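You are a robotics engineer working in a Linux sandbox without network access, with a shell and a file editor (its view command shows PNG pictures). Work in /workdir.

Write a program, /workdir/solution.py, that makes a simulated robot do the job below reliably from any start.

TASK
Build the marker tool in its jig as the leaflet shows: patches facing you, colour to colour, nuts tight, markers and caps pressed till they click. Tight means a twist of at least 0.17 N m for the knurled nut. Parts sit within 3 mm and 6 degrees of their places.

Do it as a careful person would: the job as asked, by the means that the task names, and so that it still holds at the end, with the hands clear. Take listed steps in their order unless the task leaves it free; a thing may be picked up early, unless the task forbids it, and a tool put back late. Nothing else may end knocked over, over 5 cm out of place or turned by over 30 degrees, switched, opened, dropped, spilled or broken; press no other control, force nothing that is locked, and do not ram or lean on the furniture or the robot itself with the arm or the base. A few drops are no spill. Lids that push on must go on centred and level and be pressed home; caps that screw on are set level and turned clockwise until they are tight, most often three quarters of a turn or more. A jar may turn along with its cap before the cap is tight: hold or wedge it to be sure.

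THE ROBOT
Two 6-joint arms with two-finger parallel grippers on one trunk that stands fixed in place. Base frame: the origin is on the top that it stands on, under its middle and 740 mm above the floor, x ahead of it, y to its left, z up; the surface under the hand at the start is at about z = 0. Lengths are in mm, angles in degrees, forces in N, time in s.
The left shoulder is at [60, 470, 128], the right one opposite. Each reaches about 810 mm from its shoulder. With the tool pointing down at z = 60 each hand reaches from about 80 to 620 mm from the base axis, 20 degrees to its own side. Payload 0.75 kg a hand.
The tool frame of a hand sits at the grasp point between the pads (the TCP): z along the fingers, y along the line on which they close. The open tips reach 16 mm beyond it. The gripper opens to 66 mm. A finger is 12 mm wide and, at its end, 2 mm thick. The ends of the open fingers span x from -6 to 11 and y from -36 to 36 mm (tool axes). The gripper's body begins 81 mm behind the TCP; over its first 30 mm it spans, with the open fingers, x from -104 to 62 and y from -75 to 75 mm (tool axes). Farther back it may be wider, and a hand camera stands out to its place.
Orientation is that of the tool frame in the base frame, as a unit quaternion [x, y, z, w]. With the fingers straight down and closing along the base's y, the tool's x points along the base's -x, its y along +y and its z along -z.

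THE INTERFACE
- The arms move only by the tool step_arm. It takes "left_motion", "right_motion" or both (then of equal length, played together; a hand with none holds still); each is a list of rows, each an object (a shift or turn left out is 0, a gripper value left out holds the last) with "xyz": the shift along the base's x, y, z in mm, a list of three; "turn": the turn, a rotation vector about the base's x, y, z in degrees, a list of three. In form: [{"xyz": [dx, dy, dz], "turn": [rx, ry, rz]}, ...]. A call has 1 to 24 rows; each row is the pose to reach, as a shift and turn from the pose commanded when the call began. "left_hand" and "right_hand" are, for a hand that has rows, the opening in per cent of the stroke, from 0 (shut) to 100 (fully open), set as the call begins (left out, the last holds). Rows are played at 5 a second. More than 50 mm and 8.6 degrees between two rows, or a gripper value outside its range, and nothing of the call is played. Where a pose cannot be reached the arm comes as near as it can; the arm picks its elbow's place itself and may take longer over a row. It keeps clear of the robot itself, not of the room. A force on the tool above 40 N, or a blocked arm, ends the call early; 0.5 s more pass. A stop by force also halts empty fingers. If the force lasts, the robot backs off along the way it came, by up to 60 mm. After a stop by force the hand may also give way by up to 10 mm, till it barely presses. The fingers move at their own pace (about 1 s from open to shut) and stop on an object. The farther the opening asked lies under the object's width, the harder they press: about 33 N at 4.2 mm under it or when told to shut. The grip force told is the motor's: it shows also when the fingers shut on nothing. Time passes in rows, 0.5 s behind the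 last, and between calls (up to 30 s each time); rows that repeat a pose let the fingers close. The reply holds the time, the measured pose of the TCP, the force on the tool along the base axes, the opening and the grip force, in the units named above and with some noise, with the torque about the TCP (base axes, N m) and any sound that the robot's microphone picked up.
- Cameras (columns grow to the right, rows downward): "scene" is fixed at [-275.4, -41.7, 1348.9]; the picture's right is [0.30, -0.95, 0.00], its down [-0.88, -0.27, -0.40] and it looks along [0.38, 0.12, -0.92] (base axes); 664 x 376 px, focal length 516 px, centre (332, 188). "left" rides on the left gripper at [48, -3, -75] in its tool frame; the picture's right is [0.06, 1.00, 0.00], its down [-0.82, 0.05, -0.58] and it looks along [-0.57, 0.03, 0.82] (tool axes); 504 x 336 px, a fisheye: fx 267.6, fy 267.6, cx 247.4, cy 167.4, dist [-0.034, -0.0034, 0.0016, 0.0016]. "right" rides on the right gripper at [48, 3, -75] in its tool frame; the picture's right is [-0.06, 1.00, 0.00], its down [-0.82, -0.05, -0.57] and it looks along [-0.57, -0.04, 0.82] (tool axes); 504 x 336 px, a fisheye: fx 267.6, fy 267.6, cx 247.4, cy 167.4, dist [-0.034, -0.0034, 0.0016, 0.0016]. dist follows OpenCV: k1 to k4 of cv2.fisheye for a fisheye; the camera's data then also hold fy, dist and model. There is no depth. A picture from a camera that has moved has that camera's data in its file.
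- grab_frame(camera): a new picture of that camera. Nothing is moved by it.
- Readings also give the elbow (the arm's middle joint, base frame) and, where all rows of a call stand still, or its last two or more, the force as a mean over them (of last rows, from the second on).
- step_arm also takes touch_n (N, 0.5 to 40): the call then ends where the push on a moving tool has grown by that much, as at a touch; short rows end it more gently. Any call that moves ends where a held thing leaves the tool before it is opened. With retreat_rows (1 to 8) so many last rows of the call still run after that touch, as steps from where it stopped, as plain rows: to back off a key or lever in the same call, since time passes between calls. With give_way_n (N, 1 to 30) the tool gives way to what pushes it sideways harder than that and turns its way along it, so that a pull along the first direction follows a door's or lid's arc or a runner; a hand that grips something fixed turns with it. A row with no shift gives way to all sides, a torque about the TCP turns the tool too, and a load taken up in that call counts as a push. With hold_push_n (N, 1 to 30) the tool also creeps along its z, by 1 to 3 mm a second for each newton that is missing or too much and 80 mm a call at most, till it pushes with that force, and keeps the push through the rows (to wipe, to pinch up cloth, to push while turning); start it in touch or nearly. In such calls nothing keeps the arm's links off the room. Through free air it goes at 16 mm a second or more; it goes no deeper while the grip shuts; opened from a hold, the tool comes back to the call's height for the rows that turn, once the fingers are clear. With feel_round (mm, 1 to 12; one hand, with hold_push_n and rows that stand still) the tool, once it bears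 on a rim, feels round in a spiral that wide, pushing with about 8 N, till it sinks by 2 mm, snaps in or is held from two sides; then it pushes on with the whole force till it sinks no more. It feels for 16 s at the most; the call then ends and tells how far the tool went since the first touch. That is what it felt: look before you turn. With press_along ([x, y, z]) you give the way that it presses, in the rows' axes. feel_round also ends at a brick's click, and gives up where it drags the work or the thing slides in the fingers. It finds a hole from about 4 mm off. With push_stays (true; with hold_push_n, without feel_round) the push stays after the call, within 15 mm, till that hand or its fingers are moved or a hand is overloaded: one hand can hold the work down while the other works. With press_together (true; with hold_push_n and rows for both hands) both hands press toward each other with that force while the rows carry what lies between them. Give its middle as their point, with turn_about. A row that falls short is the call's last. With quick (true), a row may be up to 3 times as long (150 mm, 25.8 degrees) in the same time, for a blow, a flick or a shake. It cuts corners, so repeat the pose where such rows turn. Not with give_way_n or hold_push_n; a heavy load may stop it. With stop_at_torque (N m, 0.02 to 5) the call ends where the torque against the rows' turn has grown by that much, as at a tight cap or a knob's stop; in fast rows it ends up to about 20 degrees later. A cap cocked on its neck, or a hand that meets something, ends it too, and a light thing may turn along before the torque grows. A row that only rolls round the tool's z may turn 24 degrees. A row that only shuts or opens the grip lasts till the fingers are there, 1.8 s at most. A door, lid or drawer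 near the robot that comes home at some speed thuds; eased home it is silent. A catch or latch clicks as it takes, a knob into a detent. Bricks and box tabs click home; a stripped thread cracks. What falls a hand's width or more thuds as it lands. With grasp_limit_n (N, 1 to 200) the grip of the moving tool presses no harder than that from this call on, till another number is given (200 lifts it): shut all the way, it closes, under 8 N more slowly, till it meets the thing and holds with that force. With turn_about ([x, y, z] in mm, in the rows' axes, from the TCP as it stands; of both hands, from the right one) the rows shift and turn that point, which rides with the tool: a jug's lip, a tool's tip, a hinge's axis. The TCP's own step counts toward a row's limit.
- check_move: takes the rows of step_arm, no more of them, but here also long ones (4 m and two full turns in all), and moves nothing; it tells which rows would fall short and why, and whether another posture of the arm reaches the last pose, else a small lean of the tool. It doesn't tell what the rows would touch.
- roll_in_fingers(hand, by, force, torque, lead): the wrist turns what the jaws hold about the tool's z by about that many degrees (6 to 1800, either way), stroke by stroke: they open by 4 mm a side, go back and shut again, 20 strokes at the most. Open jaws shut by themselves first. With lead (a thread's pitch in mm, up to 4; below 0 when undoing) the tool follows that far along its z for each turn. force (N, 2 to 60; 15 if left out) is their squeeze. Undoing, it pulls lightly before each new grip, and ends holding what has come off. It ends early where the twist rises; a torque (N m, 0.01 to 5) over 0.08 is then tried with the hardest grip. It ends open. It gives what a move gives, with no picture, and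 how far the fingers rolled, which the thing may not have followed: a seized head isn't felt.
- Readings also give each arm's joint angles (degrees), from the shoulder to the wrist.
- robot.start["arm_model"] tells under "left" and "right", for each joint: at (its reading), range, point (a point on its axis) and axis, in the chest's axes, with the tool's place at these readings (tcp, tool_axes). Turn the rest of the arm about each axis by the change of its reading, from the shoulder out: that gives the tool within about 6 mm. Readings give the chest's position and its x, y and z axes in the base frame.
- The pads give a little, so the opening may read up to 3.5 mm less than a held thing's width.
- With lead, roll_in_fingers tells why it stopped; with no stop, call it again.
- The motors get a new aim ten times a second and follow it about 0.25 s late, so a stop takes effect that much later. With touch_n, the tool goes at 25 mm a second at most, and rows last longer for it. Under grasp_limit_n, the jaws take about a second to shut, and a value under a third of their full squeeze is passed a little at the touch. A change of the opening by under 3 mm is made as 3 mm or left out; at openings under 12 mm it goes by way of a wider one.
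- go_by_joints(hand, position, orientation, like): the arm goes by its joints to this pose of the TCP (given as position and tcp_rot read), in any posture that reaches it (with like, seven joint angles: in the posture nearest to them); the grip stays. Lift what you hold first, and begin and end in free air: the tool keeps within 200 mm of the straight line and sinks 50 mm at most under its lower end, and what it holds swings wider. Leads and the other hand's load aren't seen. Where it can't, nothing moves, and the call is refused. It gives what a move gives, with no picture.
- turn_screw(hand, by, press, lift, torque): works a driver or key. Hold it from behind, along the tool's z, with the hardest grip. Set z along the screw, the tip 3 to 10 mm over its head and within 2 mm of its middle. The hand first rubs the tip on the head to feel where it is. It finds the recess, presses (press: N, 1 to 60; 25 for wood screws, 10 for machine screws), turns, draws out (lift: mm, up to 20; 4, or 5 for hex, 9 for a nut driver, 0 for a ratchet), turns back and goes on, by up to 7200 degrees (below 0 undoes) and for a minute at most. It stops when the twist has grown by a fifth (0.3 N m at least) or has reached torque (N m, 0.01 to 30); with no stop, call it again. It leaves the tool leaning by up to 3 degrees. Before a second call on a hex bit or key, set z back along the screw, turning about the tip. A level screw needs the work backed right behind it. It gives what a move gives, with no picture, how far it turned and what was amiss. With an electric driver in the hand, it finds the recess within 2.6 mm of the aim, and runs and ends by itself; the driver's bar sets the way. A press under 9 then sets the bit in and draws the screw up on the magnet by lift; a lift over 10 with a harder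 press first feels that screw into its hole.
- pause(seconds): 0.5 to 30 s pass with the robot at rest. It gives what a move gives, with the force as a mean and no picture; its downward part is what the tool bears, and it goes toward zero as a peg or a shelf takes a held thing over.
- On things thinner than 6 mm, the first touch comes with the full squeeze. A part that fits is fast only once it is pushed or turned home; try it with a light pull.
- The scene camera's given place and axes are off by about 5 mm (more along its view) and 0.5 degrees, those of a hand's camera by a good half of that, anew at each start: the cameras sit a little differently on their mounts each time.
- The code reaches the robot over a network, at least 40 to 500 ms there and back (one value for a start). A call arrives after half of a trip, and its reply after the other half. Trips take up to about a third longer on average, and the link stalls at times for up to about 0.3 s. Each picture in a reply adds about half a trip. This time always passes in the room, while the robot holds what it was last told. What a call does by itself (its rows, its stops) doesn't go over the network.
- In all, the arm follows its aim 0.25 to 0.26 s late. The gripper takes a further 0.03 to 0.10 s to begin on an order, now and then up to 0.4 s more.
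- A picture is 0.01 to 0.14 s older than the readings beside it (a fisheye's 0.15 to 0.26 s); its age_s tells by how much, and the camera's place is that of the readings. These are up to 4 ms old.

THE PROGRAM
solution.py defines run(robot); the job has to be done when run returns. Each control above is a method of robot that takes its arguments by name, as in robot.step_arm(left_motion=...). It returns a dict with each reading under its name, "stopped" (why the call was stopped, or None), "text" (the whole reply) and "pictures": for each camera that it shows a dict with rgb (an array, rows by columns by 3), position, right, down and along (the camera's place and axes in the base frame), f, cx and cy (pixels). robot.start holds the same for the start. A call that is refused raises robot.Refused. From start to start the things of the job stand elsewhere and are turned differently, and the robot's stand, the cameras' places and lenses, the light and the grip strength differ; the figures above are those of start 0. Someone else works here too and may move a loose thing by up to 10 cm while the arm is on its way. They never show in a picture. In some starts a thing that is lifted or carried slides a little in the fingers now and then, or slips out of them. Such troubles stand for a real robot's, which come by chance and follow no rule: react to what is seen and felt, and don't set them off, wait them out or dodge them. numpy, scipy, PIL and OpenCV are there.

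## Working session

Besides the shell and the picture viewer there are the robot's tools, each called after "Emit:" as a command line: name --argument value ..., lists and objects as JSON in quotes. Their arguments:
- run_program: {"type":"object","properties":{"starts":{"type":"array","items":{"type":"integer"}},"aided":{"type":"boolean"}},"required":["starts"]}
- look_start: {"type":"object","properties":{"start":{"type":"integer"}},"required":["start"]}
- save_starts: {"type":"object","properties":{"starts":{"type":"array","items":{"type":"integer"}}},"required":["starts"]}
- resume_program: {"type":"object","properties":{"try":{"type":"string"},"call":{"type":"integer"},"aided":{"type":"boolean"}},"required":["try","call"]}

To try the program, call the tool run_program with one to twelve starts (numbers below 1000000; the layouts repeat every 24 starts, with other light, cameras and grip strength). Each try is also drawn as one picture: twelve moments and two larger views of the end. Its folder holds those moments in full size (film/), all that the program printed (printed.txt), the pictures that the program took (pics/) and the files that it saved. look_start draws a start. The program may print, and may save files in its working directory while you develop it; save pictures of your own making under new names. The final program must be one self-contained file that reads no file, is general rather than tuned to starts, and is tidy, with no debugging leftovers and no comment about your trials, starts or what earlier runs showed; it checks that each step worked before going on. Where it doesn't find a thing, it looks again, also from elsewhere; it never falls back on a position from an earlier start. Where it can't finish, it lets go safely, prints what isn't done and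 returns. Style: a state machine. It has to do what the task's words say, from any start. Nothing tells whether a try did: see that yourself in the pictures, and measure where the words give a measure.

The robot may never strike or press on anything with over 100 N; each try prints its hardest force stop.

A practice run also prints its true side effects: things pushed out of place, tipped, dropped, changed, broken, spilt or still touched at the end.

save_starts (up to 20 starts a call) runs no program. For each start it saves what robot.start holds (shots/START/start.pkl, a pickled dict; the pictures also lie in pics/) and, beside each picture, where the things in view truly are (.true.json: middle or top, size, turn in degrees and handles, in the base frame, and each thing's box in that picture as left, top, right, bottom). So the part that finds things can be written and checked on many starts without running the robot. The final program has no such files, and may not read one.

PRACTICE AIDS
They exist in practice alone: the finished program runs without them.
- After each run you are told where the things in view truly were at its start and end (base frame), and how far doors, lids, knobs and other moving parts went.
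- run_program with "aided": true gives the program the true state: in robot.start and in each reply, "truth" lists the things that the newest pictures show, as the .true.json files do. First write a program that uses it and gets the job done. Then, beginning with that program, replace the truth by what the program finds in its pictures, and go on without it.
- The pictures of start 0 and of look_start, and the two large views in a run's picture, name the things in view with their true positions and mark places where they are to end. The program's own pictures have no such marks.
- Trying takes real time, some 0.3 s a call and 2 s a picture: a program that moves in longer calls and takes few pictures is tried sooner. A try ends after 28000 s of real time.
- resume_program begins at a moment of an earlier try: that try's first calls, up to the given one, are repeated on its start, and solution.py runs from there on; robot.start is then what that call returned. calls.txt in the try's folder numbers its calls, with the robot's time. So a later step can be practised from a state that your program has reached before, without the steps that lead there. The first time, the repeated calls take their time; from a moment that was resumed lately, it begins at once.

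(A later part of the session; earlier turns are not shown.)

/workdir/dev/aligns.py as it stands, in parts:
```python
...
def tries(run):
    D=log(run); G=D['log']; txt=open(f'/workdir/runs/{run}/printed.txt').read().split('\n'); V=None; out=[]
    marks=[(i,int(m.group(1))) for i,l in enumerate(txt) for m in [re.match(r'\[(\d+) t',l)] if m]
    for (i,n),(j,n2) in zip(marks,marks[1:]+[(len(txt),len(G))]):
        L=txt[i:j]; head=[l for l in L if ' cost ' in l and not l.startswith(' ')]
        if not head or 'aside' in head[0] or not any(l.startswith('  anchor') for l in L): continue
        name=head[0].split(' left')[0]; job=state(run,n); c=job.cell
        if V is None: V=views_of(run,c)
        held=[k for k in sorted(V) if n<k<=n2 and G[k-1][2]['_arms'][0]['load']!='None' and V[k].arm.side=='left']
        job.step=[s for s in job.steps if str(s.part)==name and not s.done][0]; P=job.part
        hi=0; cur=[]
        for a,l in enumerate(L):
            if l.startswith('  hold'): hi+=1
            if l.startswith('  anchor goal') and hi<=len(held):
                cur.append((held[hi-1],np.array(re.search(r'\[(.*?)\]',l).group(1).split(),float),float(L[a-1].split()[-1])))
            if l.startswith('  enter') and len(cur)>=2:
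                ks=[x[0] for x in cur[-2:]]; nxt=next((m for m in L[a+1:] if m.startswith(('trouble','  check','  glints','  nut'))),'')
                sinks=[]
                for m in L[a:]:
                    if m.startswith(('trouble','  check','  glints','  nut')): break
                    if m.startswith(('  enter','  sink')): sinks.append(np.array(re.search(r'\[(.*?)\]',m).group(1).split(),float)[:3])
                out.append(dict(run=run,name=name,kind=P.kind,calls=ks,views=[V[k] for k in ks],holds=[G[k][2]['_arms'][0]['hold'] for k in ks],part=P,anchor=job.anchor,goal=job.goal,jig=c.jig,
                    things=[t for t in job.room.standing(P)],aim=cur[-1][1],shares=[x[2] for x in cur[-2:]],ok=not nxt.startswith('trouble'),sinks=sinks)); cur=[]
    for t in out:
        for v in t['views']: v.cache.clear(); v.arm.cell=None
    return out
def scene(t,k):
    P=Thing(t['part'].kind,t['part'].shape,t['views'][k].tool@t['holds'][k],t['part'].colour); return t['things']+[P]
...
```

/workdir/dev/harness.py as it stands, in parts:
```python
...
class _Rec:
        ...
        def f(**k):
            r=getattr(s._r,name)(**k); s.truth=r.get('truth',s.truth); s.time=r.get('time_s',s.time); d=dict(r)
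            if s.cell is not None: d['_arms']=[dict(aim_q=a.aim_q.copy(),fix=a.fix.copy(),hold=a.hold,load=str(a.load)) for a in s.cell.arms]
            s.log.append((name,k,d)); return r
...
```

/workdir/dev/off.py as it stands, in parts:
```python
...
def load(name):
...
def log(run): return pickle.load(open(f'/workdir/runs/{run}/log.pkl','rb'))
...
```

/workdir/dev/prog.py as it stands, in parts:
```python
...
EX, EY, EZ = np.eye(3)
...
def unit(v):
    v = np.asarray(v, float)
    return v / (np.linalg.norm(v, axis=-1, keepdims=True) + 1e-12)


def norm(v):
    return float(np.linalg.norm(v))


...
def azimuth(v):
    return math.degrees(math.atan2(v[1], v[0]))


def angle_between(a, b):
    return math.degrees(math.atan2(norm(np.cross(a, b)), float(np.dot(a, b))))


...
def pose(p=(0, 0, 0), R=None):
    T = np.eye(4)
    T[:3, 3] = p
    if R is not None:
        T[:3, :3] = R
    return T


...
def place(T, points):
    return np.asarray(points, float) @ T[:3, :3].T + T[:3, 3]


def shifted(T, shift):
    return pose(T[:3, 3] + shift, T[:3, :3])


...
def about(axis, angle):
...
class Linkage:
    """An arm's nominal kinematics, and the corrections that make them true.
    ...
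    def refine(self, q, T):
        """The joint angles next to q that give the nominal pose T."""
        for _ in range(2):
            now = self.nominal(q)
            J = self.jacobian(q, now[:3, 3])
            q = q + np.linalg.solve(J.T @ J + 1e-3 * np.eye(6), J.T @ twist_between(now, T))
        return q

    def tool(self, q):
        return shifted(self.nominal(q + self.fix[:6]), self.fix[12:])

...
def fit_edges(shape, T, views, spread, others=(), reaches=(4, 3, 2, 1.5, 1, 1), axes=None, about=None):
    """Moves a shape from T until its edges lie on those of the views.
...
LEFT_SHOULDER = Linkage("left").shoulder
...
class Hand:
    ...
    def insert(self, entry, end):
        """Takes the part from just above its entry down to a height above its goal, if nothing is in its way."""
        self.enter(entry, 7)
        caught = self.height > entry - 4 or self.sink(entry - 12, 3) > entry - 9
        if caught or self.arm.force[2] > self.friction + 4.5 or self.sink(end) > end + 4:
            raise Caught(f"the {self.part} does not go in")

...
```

```bash
cd /workdir; cat > /tmp/c2.py <<'E'
import sys; sys.path.insert(0,'/workdir/dev')
from aligns import *
T=[t for f in sorted(glob.glob('/workdir/runs/06[1245]*/aligns.pkl')) for t in pickle.load(open(f,'rb')) if t['kind']=='cap']
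rows=[]
for t in T:
    A=t['anchor']; v=t['views'][-1]; ax=about(2,azimuth(A.middle-v.eye)); oth=[x for x in scene(t,1) if x is not A]
    res=[]
    for vs in (t['views'],t['views'][1:]):
        fits=[fit_edges(A.shape,shifted(A.T,ax@s),vs,(0.01,1.5,2.5,0.1,0.1,0.2),oth,axes=ax) for s in itertools.product((0,),(0,-2.2,2.2),(0,3.5,-2))]
        F,s=max(fits,key=lambda f:f[1]-0.015*norm((f[0][:3,3]-A.T[:3,3])@ax/(0.3,1.5,2.5))**2); res.append(np.r_[(F[:3,3]-A.T[:3,3])@ax,s])
    el=np.degrees(np.arcsin(unit(v.eye-place(t['goal'],(0,0,15)))[2]))
    rows.append(dict(run=t['run'],name=t['name'],ok=t['ok'],aim=t['aim']@ax,h=t['sinks'][0][2]+t['aim'][2],res=res,el=el,az=azimuth(A.middle-v.eye),calls=t['calls'],sinks=[s@ax for s in t['sinks']],tip=(A.T[:3,3]-place(t['goal'],(0,0,-86)))@ax))
    for v in t['views']: v.cache.clear()
pickle.dump(rows,open('/tmp/c2.pkl','wb'))
E
timeout 550 python3 /tmp/c2.py; cat > /tmp/c3.py <<'E'
import pickle,numpy as np,itertools
np.set_printoptions(suppress=True,precision=1,linewidth=170)
R=pickle.load(open('/tmp/c2.pkl','rb'))
for k,g in itertools.groupby(R,key=lambda r:(r['run'],r['name'])):
    g=list(g); hs=[r['h'] for r in g if not r['ok'] and r['h']>16]; hr=[r['h'] for r in R if r['run']==k[0] and not r['ok'] and r['h']>16]
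    print(k[0][-3:],k[1][:4],'el %.0f'%g[0]['el'],'h',np.round(np.mean(hs),1) if hs else '(%.1f)'%np.mean(hr) if hr else '-','|',' '.join('%s%.1f/z%.1f'%('*' if r['ok'] else '',r['aim'][0],r['res'][0][2]) for r in g))
E
python3 /tmp/c3.py
```

```text
206 teal el 29 h 20.8 | 0.1/z4.6 *0.1/z4.4
206 purp el 71 h 18.9 | 1.3/z1.4 1.1/z0.0 0.1/z-0.5 2.1/z1.5 0.9/z0.2 1.4/z0.1 *-0.8/z4.5
206 oran el 79 h 20.9 | 1.2/z-1.6 1.2/z-3.6 0.0/z-1.9 1.9/z-0.9 0.1/z3.0 *1.2/z2.7
208 teal el 69 h 19.9 | 1.2/z0.9 1.0/z0.2 -0.1/z0.2 2.0/z2.0 0.6/z1.0 1.3/z1.1 *-0.8/z0.7
208 purp el 30 h (20.0) | *0.0/z2.6
208 oran el 70 h 20.7 | 1.4/z5.1 *1.8/z2.0
196 teal el 19 h - | *0.0/z1.9
196 purp el 19 h - | *0.1/z2.0
196 oran el 27 h - | *0.7/z2.6
215 teal el 30 h 20.1 | -0.0/z1.1 *-0.1/z1.0
215 purp el 31 h (19.9) | *0.0/z2.8
215 oran el 30 h 19.9 | -0.7/z2.4 -0.9/z3.1 -1.7/z2.0 *0.3/z2.2
216 teal el 21 h (20.1) | *-0.0/z1.0
216 purp el 20 h (20.1) | *0.0/z1.0
216 oran el 30 h 20.1 | 0.1/z1.7 0.1/z1.5 *-0.9/z1.5
218 teal el 30 h 19.8 | 0.0/z0.5 *0.0/z0.5
218 purp el 30 h (19.8) | *-0.1/z0.8
218 oran el 29 h (19.8) | *-0.2/z1.1
219 teal el 30 h (18.8) | *0.1/z0.7
219 purp el 31 h 18.7 | -0.0/z-0.1 -0.0/z-0.2 *-1.1/z-0.5
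219 oran el 22 h 19.1 | -0.0/z1.8 *-0.1/z1.4
225 teal el 28 h (20.0) | *0.0/z1.7
225 purp el 28 h 20.2 | 0.1/z4.1 0.1/z3.7 -0.9/z3.3 *1.0/z3.8
225 oran el 27 h 19.9 | 0.3/z3.7 0.2/z3.9 -0.9/z3.8 1.3/z4.0 -0.2/z3.7 0.6/z4.0 -1.7/z2.7 *2.2/z4.1
228 teal el 22 h (19.4) | *0.0/z1.1
228 purp el 30 h (19.4) | *0.0/z1.7
228 oran el 29 h 19.4 | -0.0/z2.5 *-0.0/z1.8
237 teal el 28 h 19.9 | 0.0/z1.3 -0.0/z0.9 *-1.0/z1.0
237 purp el 29 h 19.8 | 0.0/z1.6 *0.0/z1.5
237 oran el 28 h (19.9) | *0.0/z2.5
221 teal el 28 h (19.7) | *-0.0/z2.2
221 purp el 29 h (19.7) | *0.1/z2.0
221 oran el 30 h 19.7 | 0.1/z2.5 *0.1/z2.3
223 teal el 29 h 19.0 | -0.0/z0.7 -0.0/z0.5 *-1.1/z0.6
223 purp el 29 h (19.0) | *-0.1/z1.2
223 oran el 20 h (19.0) | *-0.0/z1.0
224 teal el 30 h 18.2 | -0.0/z-1.6 -0.1/z-1.6 *-1.0/z-1.7
224 purp el 31 h 18.5 | -0.2/z-1.1 -0.2/z0.6 -1.2/z-0.2 0.9/z-0.3 -0.6/z2.1 0.3/z-1.1 *-2.1/z-1.0
224 oran el 30 h 18.5 | -0.1/z-1.7 0.0/z-1.0 -1.1/z-2.1 0.9/z-1.3 -0.5/z-1.5 0.4/z-0.5 *-2.0/z-2.0
226 teal el 30 h - | *-0.0/z-0.1
226 purp el 31 h - | *-0.0/z1.6
226 oran el 30 h - | *0.0/z1.7
227 teal el 22 h 19.1 | -0.0/z0.5 -0.0/z0.5 *-1.0/z0.4
227 purp el 30 h 19.1 | -0.1/z0.4 -0.1/z0.2 -1.1/z0.4 0.9/z0.2 -0.5/z-0.1 *0.4/z1.7
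227 oran el 31 h 19.1 | 0.0/z0.1 *0.0/z-0.2
229 teal el 29 h (20.2) | *-0.1/z0.0
229 purp el 30 h (20.2) | *0.0/z3.1
229 oran el 28 h 20.2 | 0.0/z3.8 0.1/z3.7 -0.9/z3.3 1.1/z3.6 -0.4/z3.4 0.4/z3.4 -1.8/z2.4 *2.0/z3.2
231 teal el 31 h - | *0.0/z3.2
231 purp el 31 h - | *0.0/z2.7
231 oran el 30 h - | *0.0/z3.0
233 teal el 20 h 19.3 | -0.1/z0.1 -0.1/z0.2 *-1.1/z0.4
233 purp el 29 h 19.8 | -0.0/z1.1 *-0.1/z1.2
233 oran el 29 h (19.5) | *0.1/z-0.1
234 teal el 29 h (19.7) | *-0.0/z1.5
234 purp el 28 h 19.7 | 0.0/z2.3 *0.0/z2.1
234 oran el 29 h (19.7) | *-0.1/z1.8
235 teal el 30 h 18.4 | -0.0/z-1.5 -0.0/z-1.1 *-1.0/z-1.5
235 purp el 31 h 18.2 | -0.1/z-1.0 -0.0/z-0.9 -1.2/z-1.2 1.0/z-0.4 -0.5/z-1.0 0.3/z-1.0 -2.0/z-1.0 1.9/z-0.2 -0.8/z2.5 0.5/z-1.0 -0.1/z2.2 -0.2/z-1.4 -1.1/z-1.3 0.9/z-0.8 *-0.5/z-0.3
235 oran el 30 h 18.1 | 0.1/z-1.0 0.1/z-1.0 -1.0/z-1.0 1.1/z-0.7 -0.5/z-0.9 0.5/z-0.8 *-1.9/z-1.4
238 teal el 28 h 19.1 | -0.1/z-0.2 -0.1/z0.0 -1.1/z-0.3 0.9/z-0.4 -0.5/z-0.3 0.3/z-0.0 -2.1/z-0.7 1.9/z0.4 -0.9/z-0.7 0.6/z0.2 -0.1/z-0.2 -0.1/z-0.3 -1.1/z-0.4 1.0/z0.6 -0.6/z-0.3 0.3/z0.0 *-2.0/z-0.4
238 purp el 20 h 18.9 | 0.1/z1.9 0.1/z1.5 -0.9/z1.7 *1.1/z1.8
238 oran el 28 h (19.1) | *-0.0/z2.0
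241 teal el 30 h (20.8) | *0.0/z2.0
241 purp el 21 h 20.8 | 0.0/z3.5 *0.0/z3.5
241 oran el 21 h (20.8) | *-0.0/z3.5
```

```bash
cd /workdir; sed -i "s/sinks=sinks)); cur=\[\]/sinks=sinks,miss=np.array(re.search(r'\\\\[(.*?)\\\\]',L[a-1]).group(1).split(),float))); cur=[]/" dev/aligns.py; grep -c "miss=" dev/aligns.py
(python3 dev/aligns.py $(cd runs; ls -d 06[1245]* | awk 'NR%2==0') & python3 dev/aligns.py $(cd runs; ls -d 06[1245]* | awk 'NR%2==1'); wait) 2>&1 | wc -l
cat > /tmp/c4.py <<'E'
import sys; sys.path.insert(0,'/workdir/dev')
from aligns import *
T=[t for f in sorted(glob.glob('/workdir/runs/06[1245]*/aligns.pkl')) for t in pickle.load(open(f,'rb')) if t['kind']=='cap']
rows=[]
VAR={'V0':((0.01,1.5,2.5,0.1,0.1,0.2),None,2),'V1':((0.01,1.5,2.5,0.8,0.1,0.2),85*EZ,2),'V2':((0.01,1.0,2.5,1.0,0.1,0.2),30*EZ,2),'V3':((0.01,1.5,2.5,0.8,0.1,0.2),85*EZ,1),'V4':((0.01,2.5,3.5,1.5,0.1,0.2),95*EZ,2)}
for t in T[int(sys.argv[1])::2]:
    A=t['anchor']; v=t['views'][-1]; ax=about(2,azimuth(A.middle-v.eye)); oth=[x for x in scene(t,1) if x is not A]
    el=np.degrees(np.arcsin(unit(v.eye-place(t['goal'],(0,0,15)))[2]))
    if el>45: continue
    res={}
    for name,(spread,ab,n) in VAR.items():
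        vs=t['views'][-n:]; P=105.6*EZ
        fits=[fit_edges(A.shape,shifted(A.T,ax@s),vs,spread,oth,axes=ax,about=ab) for s in itertools.product((0,),(0,-2.2,2.2),(-1,2.5))]
        dv=lambda F:(place(F,P)-place(A.T,P))@ax
        F,s=max(fits,key=lambda f:f[1]-0.015*norm((dv(f[0])-(0,0,1.2))/(0.3,1.8,2.5))**2); res[name]=np.r_[dv(F),s]
    rows.append(dict(run=t['run'],name=t['name'],ok=t['ok'],aim=(t['aim']+t['miss'])@ax,h=t['sinks'][0][2]+t['aim'][2],res=res,el=el,az=azimuth(A.middle-v.eye),calls=t['calls'],radial=azimuth(A.middle-LEFT_SHOULDER)))
    for v in t['views']: v.cache.clear()
pickle.dump(rows,open('/tmp/c4_%s.pkl'%sys.argv[1],'wb'))
E
(timeout 500 python3 /tmp/c4.py 0 & timeout 500 python3 /tmp/c4.py 1; wait)
cat > /tmp/c5.py <<'E'
import pickle,numpy as np,itertools
from scipy.optimize import minimize
from scipy.stats import norm as N
np.set_printoptions(suppress=True,precision=2,linewidth=170)
R=sorted([r for k in '01' for r in pickle.load(open(f'/tmp/c4_{k}.pkl','rb'))],key=lambda r:(r['run'],r['calls']))
for i,r in enumerate(R):
    hs=[x['h'] for x in R if x['run']==r['run'] and not x['ok'] and x['h']>16.5]; r['hall']=np.median(hs)-19.6 if hs else np.nan
    hs=[x['h'] for x in R if x['run']==r['run'] and x['name']==r['name'] and not x['ok'] and x['h']>16.5]; r['hown']=np.median(hs)-19.6 if hs else r['hall']
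ok=np.array([r['ok'] for r in R]); aim=np.array([r['aim'][:2] for r in R]); H=np.array([r['hown'] for r in R]); known=~np.isnan(H); H=np.nan_to_num(H)
rel=np.radians([r['radial']-r['az'] for r in R]); el=np.array([r['el'] for r in R])
print(len(R),ok.sum(),known.sum())
def nll(est,x):
    d=np.linalg.norm(aim-est,axis=1); p=0.02+0.96*N.cdf((x[0]-d)/abs(x[1])); return -np.log(np.where(ok,p,1-p)).sum()
for V in R[0]['res']:
    F=np.array([r['res'][V] for r in R])
    models={'none':lambda x:np.c_[x[2]+0*H,F[:,1]],
     'z':lambda x:np.c_[x[3]*(F[:,2]-x[2]),F[:,1]],
     'zh':lambda x:np.c_[x[3]*(F[:,2]-x[2]-H),F[:,1]],
     'zh+g':lambda x:np.c_[x[3]*(F[:,2]-x[2]-H),(1+x[4])*F[:,1]+x[5]],
     'zh+g+rad':lambda x:np.c_[x[3]*(F[:,2]-x[2]-H),(1+x[4])*F[:,1]+x[5]]+x[6]*np.c_[np.cos(rel),np.sin(rel)]+x[7]*np.c_[-np.sin(rel),np.cos(rel)]}
    for m,f in models.items():
        b=minimize(lambda x:nll(f(x),x)+0.01*(x[2:]**2).sum(),[1.2,0.5,1.4,1,0,0,0,0],method='Powell'); print(V,m,'%.1f'%b.fun,b.x)
E
python3 /tmp/c5.py
```

```text
1
26
167 63 157
V0 none 110.4 [-5.09 17.31 -0.25  0.03 -0.   -0.   -0.   -0.  ]
V0 z 80.9 [0.83 0.73 1.79 0.84 0.   0.   0.   0.  ]
V0 zh 81.0 [ 0.91 -0.66  1.82  1.14 -0.   -0.   -0.   -0.  ]
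V0 zh+g 81.0 [ 0.92 -0.66  1.82  1.15 -0.02  0.04 -0.   -0.  ]
V0 zh+g+rad 76.0 [ 1.05 -0.53  1.81  1.08  0.04  0.08 -0.32 -0.37]
V1 none 110.4 [-5.89 18.86 -0.13 -0.06 -0.   -0.   -0.   -0.  ]
V1 z 81.3 [ 0.86  0.75  1.8   0.86 -0.   -0.    0.   -0.  ]
V1 zh 82.1 [ 0.94  0.68  1.82  1.18  0.   -0.   -0.   -0.  ]
V1 zh+g 81.9 [ 0.96  0.68  1.82  1.19 -0.04  0.13  0.   -0.  ]
V1 zh+g+rad 77.7 [ 1.05  0.58  1.81  1.13 -0.01  0.14 -0.3  -0.33]
V2 none 110.4 [-5.86 18.82 -0.14 -0.06  0.    0.    0.   -0.  ]
V2 z 82.3 [ 0.86  0.77  1.79  0.86 -0.    0.   -0.   -0.  ]
V2 zh 82.4 [ 0.94 -0.68  1.82  1.17 -0.    0.   -0.   -0.  ]
V2 zh+g 82.4 [ 0.93 -0.68  1.81  1.17 -0.05  0.01 -0.    0.  ]
V2 zh+g+rad 77.8 [ 1.09 -0.59  1.81  1.14 -0.09  0.1  -0.3  -0.36]
V3 none 110.4 [-6.01 19.27 -0.12 -0.07 -0.   -0.   -0.   -0.  ]
V3 z 81.2 [ 0.86  0.75  1.8   0.86  0.   -0.   -0.   -0.  ]
V3 zh 82.1 [ 0.93  0.68  1.82  1.17  0.    0.   -0.   -0.  ]
V3 zh+g 81.9 [ 0.95  0.68  1.82  1.19 -0.03  0.12 -0.   -0.  ]
V3 zh+g+rad 77.7 [ 1.05  0.58  1.81  1.12  0.02  0.13 -0.3  -0.33]
V4 none 110.4 [-5.95 19.02 -0.14 -0.06 -0.   -0.   -0.    0.  ]
V4 z 76.6 [ 0.87  0.73  1.85  0.83 -0.    0.    0.    0.  ]
V4 zh 77.5 [ 0.96  0.65  1.84  1.17 -0.    0.    0.   -0.  ]
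V4 zh+g 77.4 [ 0.98  0.65  1.84  1.19  0.01  0.11  0.   -0.  ]
V4 zh+g+rad 73.0 [ 1.05  0.55  1.82  1.11  0.02  0.17 -0.3  -0.3 ]
```

```bash
cd /workdir; cat > /tmp/c6.py <<'E'
import sys; sys.path.insert(0,'/workdir/dev')
from aligns import *
out={}
for f in sorted(glob.glob('/workdir/runs/06[45]*/aligns.pkl')):
    T=pickle.load(open(f,'rb')); run=T[0]['run']; G=log(run)['log']; L=Linkage('left')
    def Q(i):
        r=G[i][2]; P=pose(r['left_position'],Rotation.from_quat(r['left_tcp_rot']).as_matrix()); return L.refine(np.delete(np.array(r['left_joint angles'],float),2),P)
    for t in T:
        if not t['ok']: continue
        k=t['calls'][-1]; L.fix=G[k][2]['_arms'][0]['fix']; tip=t['holds'][-1][:3,3]
        for i in range(k,k+12):
            if G[i][0]!='step_arm': continue
            a,b=Q(i-1 if G[i-1][0]!='grab_frame' else i-2),Q(i)
            d=place(L.tool(b),tip)-place(L.tool(a),tip)
            if len(G[i][1]['left_motion'])>=4 and d[2]<-6:
                c=a.copy(); c[1]=b[1]; e=place(L.tool(b),tip)-place(L.tool(c),tip); ax=about(2,azimuth(t['goal'][:3,3]-LEFT_SHOULDER))
                out.setdefault(t['kind'],[]).append(np.r_[b-a,e@ax,t['miss']@ax]); break
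for k,v in out.items(): v=np.array(v); print(k,len(v),'mean',v.mean(0),'\n     sd',v.std(0))
E
timeout 500 python3 /tmp/c6.py; cat >> /tmp/c5.py <<'E'
F=np.array([r['res']['V4'] for r in R]); rad=lambda x:x[6]*np.c_[np.cos(rel),np.sin(rel)]+x[7]*np.c_[-np.sin(rel),np.cos(rel)]
for m,f in {'z+rad':lambda x:np.c_[x[3]*(F[:,2]-x[2]),F[:,1]]+rad(x),'partial h':lambda x:np.c_[x[3]*(F[:,2]-x[2]-x[4]*H),F[:,1]]+rad(x),'el':lambda x:np.c_[x[3]*(F[:,2]-x[2])+x[4]*(el-28)/10,F[:,1]]+rad(x)}.items():
    b=minimize(lambda x:nll(f(x),x)+0.01*(x[2:]**2).sum(),[1.2,0.5,1.4,1,0,0,0,0],method='Powell'); print(m,'%.1f'%b.fun,b.x)
    d=np.linalg.norm(aim-f(b.x),axis=1); print([(lo,int(ok[(d>=lo)&(d<lo+.4)].sum()),int(((d>=lo)&(d<lo+.4)).sum())) for lo in np.arange(0,3.2,.4).round(1).tolist()])
E
python3 /tmp/c5.py | tail -6
```

```text
housing 19 mean [ 0.03  1.37  0.05 -0.02 -0.24  0.02  0.77 -0.09 -0.25 -0.05 -0.07 -0.15] 
     sd [0.1  0.25 0.23 0.18 0.38 0.23 0.57 0.53 1.12 0.21 0.27 0.54]
spring 59 mean [-0.01  1.67  0.01  0.04 -0.11 -0.05  0.4  -0.03 -0.07 -0.04 -0.01  0.13] 
     sd [0.08 0.24 0.07 0.14 0.12 0.16 0.47 0.38 0.39 0.25 0.23 0.52]
plunger 57 mean [-0.02  1.63  0.02  0.08 -0.14 -0.02  0.48 -0.25 -0.13 -0.01  0.04  0.16] 
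     sd [0.07 0.2  0.07 0.1  0.12 0.13 0.35 0.42 0.36 0.35 0.2  0.5 ]
plate 19 mean [ 0.01  1.74  0.04  0.05 -0.1  -0.01  0.17 -0.21 -0.2  -0.02 -0.    0.29] 
     sd [0.06 0.23 0.07 0.07 0.11 0.07 0.33 0.35 0.35 0.27 0.17 0.55]
marker 56 mean [-0.02  1.75  0.02  0.04 -0.06 -0.08  0.22 -0.   -0.04  0.04  0.02  0.27] 
     sd [0.1  0.23 0.08 0.16 0.12 0.23 0.5  0.52 0.42 0.2  0.28 0.36]
cap 54 mean [-0.01  1.98  0.04  0.01 -0.03 -0.06  0.03  0.03 -0.19 -0.    0.06  0.18] 
     sd [0.1  0.29 0.1  0.15 0.13 0.22 0.32 0.36 0.56 0.24 0.22 0.49]
nut 6 mean [ 0.    1.07  0.03  0.05 -0.1  -0.04  0.22 -0.25 -0.17 -0.12  0.18  0.6 ] 
     sd [0.05 0.23 0.09 0.07 0.15 0.1  0.34 0.25 0.48 0.19 0.16 0.4 ]
z+rad 73.5 [ 1.19  0.69  1.77  0.85 -0.   -0.   -0.43 -0.49]
[(0.0, 9, 10), (0.4, 19, 24), (0.8, 21, 31), (1.2, 5, 22), (1.6, 5, 22), (2.0, 4, 31), (2.4, 0, 8), (2.8, 0, 15)]
partial h 71.0 [ 1.2   0.61  1.77  1.05  0.62 -0.   -0.41 -0.41]
[(0.0, 9, 10), (0.4, 20, 23), (0.8, 18, 30), (1.2, 6, 21), (1.6, 8, 31), (2.0, 1, 22), (2.4, 1, 17), (2.8, 0, 10)]
el 73.6 [ 1.01  0.71  1.9   0.83 -0.34 -0.   -0.13 -0.32]
[(0.0, 15, 18), (0.4, 27, 34), (0.8, 8, 22), (1.2, 7, 23), (1.6, 3, 23), (2.0, 3, 23), (2.4, 0, 10), (2.8, 0, 9)]
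```

```bash
cd /workdir; cat > /tmp/s1.py <<'E'
import sys; sys.path.insert(0,'/workdir/dev')
from aligns import *
from scipy.stats import norm as N
kind=sys.argv[1]
T=[t for f in sorted(glob.glob('/workdir/runs/06[1245]*/aligns.pkl')) for t in pickle.load(open(f,'rb')) if t['kind']==kind]
rows=[]; logs={}
for t in T:
    v=t['views'][-1]; az=azimuth(t['goal'][:3,3]-v.eye); ax=about(2,az)
    if t['run'] not in logs: logs={t['run']:log(t['run'])['log']}
    G=logs[t['run']]; k=t['calls'][-1]; i=k
    while G[i-1][2]['_arms'][0]['load']!='None': i-=1
    taken=G[i][2]['_arms'][0]['hold']; R=v.tool[:3,:3]
    shift=R@(t['holds'][-1][:3,3]-taken[:3,3])@ax
    rows.append(dict(run=t['run'],ok=t['ok'],aim=t['aim']@ax,miss=t['miss']@ax,shift=shift,az=az,radial=azimuth(t['goal'][:3,3]-LEFT_SHOULDER),lean=angle_between(R[:,2],-EZ),goal=t['goal'][:3,3],calls=t['calls'],sinks=[s@ax for s in t['sinks']],hz=taken[:3,3],w=v.width))
pickle.dump(rows,open(f'/tmp/s1_{kind}.pkl','wb'))
last=None
for r in rows:
    key=(r['run'],round(r['goal'][1]))
    print(r['run'][-3:] if key!=last else '   ',int(r['ok']),'az %4.0f l %2.0f'%(r['az'],r['lean']),'aim',r['aim'].round(1),'miss',r['miss'][:2].round(1),'shift',r['shift'][:2].round(1),'w',r['w'],'h',*[s[2].round(1) for s in r['sinks']]); last=key
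E
timeout 500 python3 /tmp/s1.py spring
```

```text
206 1 az  -89 l  0 aim [0.6 0.4 0.5] miss [ 0.4 -0.1] shift [-0.3  0.3] w 19.6 h 7.7 4.4 0.8
206 1 az  -88 l  0 aim [0.4 0.3 1. ] miss [-0.3 -0.1] shift [-0.6  0.3] w 18.9 h 8.7 3.8 -0.1
206 1 az  -89 l  0 aim [0.4 0.  0.9] miss [-0.2 -0.2] shift [-0.2  0.5] w 19.1 h 9.1 4.6 0.4
208 1 az  -86 l  0 aim [ 0.6 -0.3  0.3] miss [-0.2 -0.2] shift [0.3 0.3] w 19.5 h 7.6 3.7 -0.0
208 1 az  -87 l  0 aim [ 0.7 -0.2  0.3] miss [-0.3 -0.2] shift [0.5 0.2] w 19.5 h 8.7 4.5 0.1
208 0 az   74 l 55 aim [0.3 1.6 1.3] miss [ 0.1 -0.1] shift [1.6 0.3] w 19.5 h 14.8
    0 az   75 l 55 aim [0.2 1.7 1.4] miss [0.  0.1] shift [ 1.8 -0. ] w 19.5 h 13.7
    1 az   75 l 55 aim [-0.6  1.6  1.5] miss [-0.  -0.2] shift [-0.4  0.3] w 19.5 h 7.7 4.0 0.7
192 1 az  -88 l  0 aim [1.5 0.6 0.1] miss [-0.3  0.2] shift [-0.6  1. ] w 19.5 h 7.9 4.8 0.9
192 1 az  -86 l  0 aim [1.3 0.5 0.1] miss [0.1 0.1] shift [0.  0.7] w 19.5 h 10.8 4.9 -0.4
192 1 az  -87 l 12 aim [ 1.4  0.5 -0.1] miss [0.3 0.1] shift [-0.7  0.8] w 18.9 h 8.8 4.2 1.4
196 0 az  -80 l  0 aim [1.  0.6 0.3] miss [-0.   0.2] shift [0.5 0.4] w 18.7 h 14.8
    0 az  -81 l  0 aim [1.  0.7 0.4] miss [-0.1 -0.4] shift [0.4 0.5] w 18.7 h 14.6
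    1 az  -82 l  0 aim [-0.2  1.1  1. ] miss [-0.1 -0.1] shift [-0.   0.4] w 18.7 h 7.6 3.8 1.1
196 0 az  -82 l  0 aim [1.7 0.9 0.5] miss [-0.   0.3] shift [-0.3  0.6] w 18.7 h 15.9
    0 az  -82 l  0 aim [1.7 0.8 0.3] miss [-0.1  0.2] shift [0.  0.3] w 18.7 h 14.7
    1 az  -82 l  0 aim [0.5 0.9 0.3] miss [-0.3 -0.3] shift [0.1 0.3] w 18.7 h 7.6 3.7 -0.6
196 0 az  -76 l 12 aim [1.3 0.6 0.7] miss [ 0.2 -0.2] shift [0.4 0.9] w 19.1 h 13.5
    1 az  -76 l 11 aim [1.4 0.7 0.6] miss [-0.3  0. ] shift [0.9 0.6] w 19.1 h 8.0 4.8 -0.2
212 1 az  -88 l  1 aim [0.2 0.3 1.3] miss [-0.4  0.2] shift [0. 0.] w 19.8 h 10.3 5.1 0.2
212 0 az  -85 l 12 aim [-2.   1.2  3.5] miss [0.4 0.2] shift [0.6 0.2] w 19.2 h 10.8 10.9
    0 az  -82 l 12 aim [-3.4  1.5  1.9] miss [ 0.2 -0.1] shift [0.6 0.3] w 19.2 h 12.5
    0 az  -91 l 12 aim [-1.5  1.   2.2] miss [ 0.  -0.2] shift [-0.8 -0.2] w 19.2 h 12.3
    0 az  -86 l 12 aim [1.7 0.5 1.2] miss [-0.3 -0.3] shift [-0. -0.] w 19.2 h 13.7
    1 az  -89 l 12 aim [0.5 1.2 1.2] miss [-0.3  0.1] shift [0.1 0.3] w 19.2 h 8.2 3.4 -0.7
212 0 az  -88 l  0 aim [1.  0.7 0.9] miss [-0.2  0.1] shift [0.9 0. ] w 19.4 h 9.5 6.7
    0 az  -89 l  0 aim [-5.8  0.3  2.8] miss [0.3 0. ] shift [0.1 0.2] w 19.2 h 12.9
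    0 az  -89 l  0 aim [-4.5  0.5  2.1] miss [0.3 0.1] shift [-0.5  0.2] w 19.2 h 13.8
    0 az  -88 l  0 aim [-2.5  0.6  3.1] miss [0.3 0. ] shift [0.3 0.2] w 19.2 h 13.0
    0 az  -89 l  0 aim [-3.9  1.2  2.6] miss [-0.1 -0.1] shift [-0.1  0.1] w 19.2 h 13.2
    0 az  -88 l  0 aim [-2.9 -0.2  2.9] miss [0.3 0.3] shift [-0.1  0.1] w 19.2 h 13.0
    0 az  -89 l  1 aim [-5.6  0.5  2.6] miss [0.1 0.2] shift [0.4 0.1] w 19.2 h 13.4
    0 az  -87 l  0 aim [-0.9  0.6  3.2] miss [-0.2 -0.2] shift [0.1 0.1] w 19.2 h 12.8
    0 az  -88 l  0 aim [-4.  -0.2  3.2] miss [-0.3 -0.2] shift [0.2 0.1] w 19.2 h 12.7
    0 az  -90 l  0 aim [-4.1  0.9  3. ] miss [-0.4  0.2] shift [-0.2  0.2] w 19.2 h 13.0
    1 az  -88 l  1 aim [1.6 0.3 1.4] miss [-0.2 -0. ] shift [0. 0.] w 19.2 h 8.2 4.2 1.4
215 1 az  -88 l 12 aim [1.  0.7 0. ] miss [-0.   0.1] shift [-0.1  0.4] w 18.9 h 8.4 3.8 -0.0
215 1 az  -90 l  0 aim [0.1 0.9 0.2] miss [-0.4 -0. ] shift [-0.6  0.4] w 18.9 h 8.0 3.8 0.2
215 1 az  -89 l  0 aim [ 0.2  0.8 -0.1] miss [-0.2 -0.2] shift [0.1 0.5] w 18.9 h 9.4 5.8 0.2
216 1 az  -92 l  0 aim [ 0.  -0.2  0.2] miss [0.  0.4] shift [-0.8 -0.3] w 19.6 h 8.9 3.5 0.1
216 1 az  -92 l  0 aim [-0.  -0.3  0. ] miss [-0.3  0.1] shift [-0.9 -0.3] w 19.6 h 8.5 3.3 -0.6
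216 1 az  -92 l 12 aim [ 0.  -0.3 -0.4] miss [-0.1  0.1] shift [-0.5 -0.1] w 18.9 h 7.5 4.1 0.6
217 0 az  -83 l  0 aim [-0.8  0.2  0.8] miss [-0.3  0. ] shift [0.9 1.2] w 19.5 h 13.8
    0 az  -83 l  0 aim [-0.6  0.5  1. ] miss [-0.1 -0.1] shift [-0.2  1.2] w 19.5 h 13.0
    0 az  -83 l  0 aim [-1.7  0.4  1. ] miss [-0.2 -0.2] shift [0.7 1.3] w 19.5 h 13.4
    1 az  -84 l  0 aim [0.6 0.5 0.9] miss [0.1 0.3] shift [0.7 1.1] w 19.5 h 9.3 3.6 0.1
217 1 az  -78 l 12 aim [-0.5  0.4  0.9] miss [-0.3 -0.2] shift [0.2 1.2] w 19.0 h 9.4 3.4 -0.3
217 1 az  -83 l  0 aim [-0.7  0.3  0.8] miss [ 0.  -0.2] shift [-0.2  1.1] w 18.9 h 8.9 4.5 -0.3
218 0 az  -86 l  0 aim [-0.5  0.1  0.4] miss [0.4 0.2] shift [1.5 0.2] w 19.9 h 14.8
    0 az  -86 l  0 aim [-0.4  0.1  0.3] miss [-0.3 -0.2] shift [0.6 0.2] w 19.9 h 14.1
    0 az  -82 l 11 aim [-1.6 -0.1  0.2] miss [ 0.1 -0.4] shift [-0.4  0.3] w 19.6 h 14.0
    1 az  -79 l 12 aim [ 0.4 -0.   0.4] miss [0.  0.4] shift [0.1 0.8] w 19.6 h 8.1 4.2 0.3
218 0 az  -84 l  1 aim [-0.5 -0.3  0.5] miss [-0.2  1.2] shift [-1.   0.2] w 19.6 h 14.4
    0 az  -84 l  0 aim [-0.4  0.   0.6] miss [-0.3  0.2] shift [-0.3  0.2] w 19.6 h 13.9
    0 az  -82 l  0 aim [-1.4 -0.2  0.4] miss [ 0.  -0.4] shift [-0.3  0.2] w 19.6 h 14.3
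    1 az  -76 l 12 aim [ 0.3 -0.   0.8] miss [ 0.1 -0.4] shift [0.5 0.5] w 19.9 h 9.9 4.2 1.9
218 1 az  -83 l  0 aim [-0.5 -0.3  0.1] miss [-0.  -0.4] shift [ 1.2 -0. ] w 19.6 h 8.1 4.1 -0.4
219 1 az  -88 l 12 aim [-0.5 -0.5 -0.4] miss [-0.3  0.1] shift [-0.2  0.6] w 19.6 h 9.7 5.0 1.4
219 0 az  -87 l 12 aim [-1.1 -0.3  0.3] miss [-0.  -0.1] shift [-0.3  0.5] w 19.2 h 14.8
    1 az  -87 l 11 aim [-1.3 -0.3  0.1] miss [-0.1  0.3] shift [0.6 0.5] w 19.2 h 8.1 3.7 -1.0
219 1 az  -87 l 12 aim [-1.9 -0.   0.5] miss [ 0.1 -0.2] shift [0.2 0.6] w 19.2 h 9.6 4.2 -0.9
225 1 az  -92 l  0 aim [ 1.   0.  -0.6] miss [ 0.2 -0.2] shift [-0.2  0.1] w 19.1 h 9.8 4.4 1.0
225 1 az  -90 l  0 aim [ 0.6 -0.3 -0.4] miss [-0.3 -0.2] shift [-0.7  0.3] w 19.1 h 9.8 3.7 -0.8
225 1 az  -92 l 55 aim [ 1.7 -0.1  0.2] miss [-0.5 -0.2] shift [ 0.6 -0.1] w 19.1 h 9.1 2.9 0.6
228 0 az  -86 l  0 aim [ 0.5  0.2 -0.2] miss [-0.4  0.1] shift [0.6 0.3] w 19.6 h 13.7
    0 az  -85 l  0 aim [ 0.1  0.  -0.2] miss [-0.  -0.4] shift [0.5 0.4] w 19.6 h 13.7
    0 az  -85 l  0 aim [-0.5 -0.2 -0.4] miss [0.4 0.5] shift [0.9 0.4] w 19.6 h 14.2
    1 az  -86 l  0 aim [ 1.4  0.1 -0.2] miss [ 0.3 -0. ] shift [-0.1  0.3] w 19.1 h 7.9 3.8 0.8
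228 1 az  -87 l  0 aim [ 0.2 -0.1 -0. ] miss [ 0.  -0.1] shift [0.6 0.2] w 18.9 h 9.2 3.9 -0.4
228 1 az  -87 l  0 aim [ 0.2  0.2 -0.3] miss [-0.4  0. ] shift [0.4 0.4] w 18.9 h 9.1 3.9 -0.3
236 1 az  -91 l  0 aim [0.6 0.7 0.8] miss [ 0.1 -0.1] shift [-0.1 -0. ] w 19.7 h 9.7 2.8 -0.8
236 0 az  -91 l 12 aim [0.1 0.6 0.8] miss [-0.3  0.2] shift [ 0.8 -0. ] w 19.0 h 14.1
    1 az  -88 l 12 aim [0.2 0.6 0.9] miss [-0.1 -0.3] shift [0.8 0.1] w 19.0 h 8.9 3.6 0.2
237 1 az  -82 l  0 aim [ 0.3 -0.7 -0.4] miss [ 0.1 -0.2] shift [-0.1  0.3] w 19.0 h 8.4 3.1 0.1
237 0 az -102 l 55 aim [ 0.6 -0.6  0.7] miss [-0.1  0.2] shift [ 2.1 -1.4] w 19.8 h 14.1
    1 az -101 l 54 aim [ 0.9 -0.6  0.8] miss [-0.2 -0.3] shift [1.  0.7] w 19.4 h 9.2 4.0 0.9
237 1 az  -84 l  0 aim [-0.4 -0.4 -0.4] miss [0.  0.3] shift [0.2 0.1] w 19.4 h 8.0 4.1 -0.8
221 1 az  -89 l  1 aim [0.1 0.4 0.3] miss [-0.1  0.3] shift [-0.5  0. ] w 19.0 h 8.4 4.2 1.7
221 1 az  -89 l 12 aim [-0.1 -0.1  0.2] miss [-0.1  0.2] shift [-1.8 -0. ] w 19.0 h 8.3 4.2 1.3
221 1 az  -88 l  0 aim [-0.2  0.5  0.1] miss [-0.3  0.1] shift [-0.3  0.1] w 19.0 h 8.6 3.6 0.1
223 1 az  -88 l  0 aim [-0.9 -0.1  0.8] miss [-0.1  0. ] shift [-0.4  0.2] w 19.7 h 8.6 4.2 0.3
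223 0 az  -88 l  0 aim [-0.6 -0.2  1. ] miss [-0.3 -0.1] shift [0.3 0.2] w 19.0 h 13.5
    1 az  -88 l  0 aim [-0.7 -0.1  1.1] miss [-0.1 -0.1] shift [-0.1  0.2] w 19.5 h 8.9 4.3 -0.1
223 0 az  -88 l  0 aim [-0.7 -0.5  0.7] miss [0.5 0.4] shift [-0.1  0.2] w 19.0 h 13.9
    0 az  -88 l  0 aim [-0.8 -0.1  0.7] miss [-0.  -0.1] shift [0.  0.2] w 19.0 h 13.5
    0 az  -88 l  0 aim [-1.8 -0.2  0.7] miss [ 0.2 -0.2] shift [0.2 0.1] w 19.0 h 14.3
    1 az  -88 l  0 aim [ 0.1 -0.1  0.9] miss [-0.2  0.1] shift [0.2 0.2] w 19.0 h 8.2 3.3 -0.6
224 1 az  -91 l  0 aim [-1.7 -0.1  0.1] miss [0.2 0.3] shift [-0.4 -0.4] w 19.0 h 8.1 3.9 0.3
224 1 az  -91 l 12 aim [-1.9 -0.1 -0.4] miss [0.3 0. ] shift [-0.7 -0.3] w 19.4 h 8.8 5.3 -0.0
224 1 az  -90 l  0 aim [-1.8  0.1  0.2] miss [ 0.3 -0.3] shift [-1.1 -0.2] w 19.8 h 8.3 5.5 0.3
226 1 az  -86 l  0 aim [-0.4 -0.2 -0.4] miss [ 0.4 -0.2] shift [-0.   0.3] w 19.0 h 9.2 4.3 0.3
226 1 az  -81 l 12 aim [-0.7 -0.   0.1] miss [-0.  -0.2] shift [0.3 0.8] w 19.6 h 9.2 3.8 0.2
226 1 az  -86 l  0 aim [-0.3 -0.1 -0.4] miss [-0.4 -0. ] shift [-0.5  0.1] w 19.0 h 8.5 4.0 0.2
227 0 az  -88 l  0 aim [-0.5  0.2  0.1] miss [0.2 0.6] shift [0.6 0.2] w 19.8 h 14.3
    1 az  -87 l  0 aim [-0.4  0.  -0.2] miss [0.3 0.3] shift [-0.6 -0.1] w 19.8 h 8.6 3.0 -0.9
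227 0 az  -85 l 12 aim [-0.7 -0.1  0.7] miss [-0.3  0.3] shift [-0.1  0.1] w 19.2 h 13.6
    1 az  -86 l 11 aim [-0.8  0.   0.5] miss [ 0.1 -0.2] shift [-0.1  0.1] w 19.1 h 9.6 3.6 -0.7
227 1 az  -87 l  1 aim [-1.5 -0.1 -0.1] miss [-0.3  0. ] shift [0.4 0.1] w 19.4 h 8.3 4.2 -1.4
229 0 az  -87 l  1 aim [-0.4 -1.4 -0.7] miss [ 0.  -0.2] shift [0.3 0.2] w 19.8 h 14.9
    0 az  -86 l  0 aim [-0.5 -1.3 -0.4] miss [0.1 0.4] shift [-0.3  0.3] w 19.4 h 15.0
    1 az  -87 l  0 aim [-1.3 -1.4 -0.6] miss [ 0.4 -0. ] shift [-0.1  0.2] w 19.4 h 8.3 3.5 0.1
229 1 az  -88 l 12 aim [-0.8 -1.2 -0.8] miss [-0.2 -0.2] shift [0.6 0.4] w 19.1 h 9.0 4.0 0.5
229 0 az  -89 l  0 aim [-0.5 -1.1 -0.8] miss [-0.2 -0.1] shift [-0.5 -0. ] w 19.8 h 14.3
    1 az  -88 l  0 aim [-0.6 -1.3 -0.7] miss [-0.3 -0.1] shift [-1.2  0.2] w 19.8 h 9.3 4.0 -0.5
231 1 az  -88 l  0 aim [0.6 0.  0.6] miss [-0.2  0.3] shift [-0.   0.5] w 18.9 h 7.9 4.0 0.4
231 0 az  -90 l  0 aim [-0.5  0.2  1. ] miss [-0.4  0.1] shift [0.2 0.3] w 19.1 h 12.9
    0 az  -87 l  0 aim [-0.2 -0.1  0.9] miss [-0.4 -0. ] shift [0.  0.4] w 18.9 h 13.6
    0 az  -89 l  1 aim [-1.4 -0.   1. ] miss [ 0.2 -0.1] shift [0.4 0.3] w 18.9 h 13.2
    1 az  -88 l  0 aim [ 0.4 -0.2  0.8] miss [ 0.2 -0.3] shift [-0.1  0.2] w 18.9 h 8.9 3.5 -1.0
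231 0 az  -84 l 12 aim [-0.7  0.1  0.7] miss [ 0.4 -0.2] shift [1.3 0.3] w 18.9 h 14.0
    0 az  -84 l 12 aim [-0.8 -0.4  1. ] miss [0.3 0.2] shift [0.7 0.5] w 18.9 h 13.7
    0 az  -85 l 12 aim [-1.7 -0.6  1.2] miss [0.3 0.2] shift [0.1 0.4] w 18.9 h 13.6
    1 az  -87 l 12 aim [0.2 0.2 1.1] miss [-0.4 -0.1] shift [0.6 0.3] w 18.9 h 7.5 4.4 0.2
233 0 az  -88 l 55 aim [ 0.5 -0.6  0.4] miss [ 0.3 -0. ] shift [1.8 0.6] w 19.6 h 15.6
    1 az  -88 l 55 aim [ 0.3 -0.6  0.6] miss [-0.3 -0. ] shift [1.9 0.4] w 19.8 h 9.8 4.1 1.3
233 1 az  -86 l  1 aim [-0.6  0.   0.1] miss [0.  0.4] shift [0.2 0.5] w 19.6 h 8.6 4.7 -0.2
233 1 az  -87 l  0 aim [-0.3  0.2 -0.3] miss [-0.4  0.2] shift [0.8 0.5] w 19.3 h 8.4 3.2 0.6
234 1 az  -87 l 55 aim [2.1 0.2 1. ] miss [ 0.  -0.3] shift [1.6 0.7] w 19.7 h 10.3 4.0 1.0
234 1 az  -82 l 12 aim [0.6 0.5 0.3] miss [-0.4  0.1] shift [0.5 1.1] w 19.1 h 8.4 3.9 0.3
234 1 az  -81 l 11 aim [ 0.1  0.6 -0.1] miss [0.1 0.3] shift [0.7 0.5] w 19.7 h 8.9 3.9 0.6
235 1 az  -91 l  1 aim [-1.1  0.9 -0.1] miss [ 0.2 -0.3] shift [0.  0.4] w 19.4 h 8.4 3.6 -0.0
235 1 az  -91 l  0 aim [-1.2  0.8  0.1] miss [-0.2 -0.2] shift [0.1 0.3] w 19.0 h 7.1 3.8 1.4
235 0 az   75 l 55 aim [-1.8  0.5 -0.7] miss [-0.1  0.3] shift [ 2.1 -0. ] w 19.7 h 13.8
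    0 az   75 l 55 aim [-1.3  0.6 -0.6] miss [ 0.3 -0.2] shift [2.3 0.1] w 19.7 h 13.9
    1 az   75 l 55 aim [-1.5  1.1 -0.8] miss [-0.1 -0.1] shift [0.8 0.1] w 19.7 h 9.3 4.5 0.7
238 1 az  -80 l 12 aim [-0.2 -0.4 -0.9] miss [ 0.3 -0.2] shift [1.1 0.7] w 19.5 h 9.1 4.0 -0.0
238 0 az  -84 l  0 aim [ 0.2 -0.1 -0.8] miss [-0.1 -0.3] shift [0.1 0.7] w 19.4 h 12.8
    1 az  -86 l  0 aim [-0.4 -0.2 -0.6] miss [ 0.2 -0.3] shift [0.1 0.6] w 18.9 h 7.8 2.9 -0.9
238 0 az  -85 l  0 aim [-0.5 -0.1 -0.9] miss [-0.  0.] shift [-0.9  0.9] w 19.5 h 16.8
    0 az  -84 l  0 aim [-0.5 -0.3 -1. ] miss [-0.2  0.1] shift [-0.2  0.8] w 18.9 h 16.6
    1 az  -85 l  0 aim [-1.4 -0.1 -1. ] miss [ 0.9 -0. ] shift [0.1 0.7] w 18.9 h 9.4 3.7 -1.0
241 0 az  -84 l  0 aim [ 0.2 -0.4  0.5] miss [-0.3  0.3] shift [0.6 0.5] w 18.9 h 13.4
    0 az  -85 l  0 aim [ 0.6 -0.6  0.1] miss [0.3 0.3] shift [0.5 0.5] w 18.9 h 14.5
    0 az  -84 l  0 aim [-0.7 -0.6  0.3] miss [-0.1 -0.1] shift [0.2 0.4] w 18.9 h 14.2
    1 az  -83 l  0 aim [ 1.4 -0.8  0.2] miss [0.3 0.1] shift [0.5 0.5] w 18.9 h 8.2 3.0 -0.7
241 1 az  -84 l  0 aim [ 0.1 -0.6  0.4] miss [-0.3 -0.1] shift [1.8 0.5] w 19.5 h 9.2 3.2 -0.3
241 1 az  -77 l 12 aim [-0.8 -0.8  0.9] miss [-0.1 -0.2] shift [0.2 0.4] w 19.2 h 10.3 4.4 -1.8
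```

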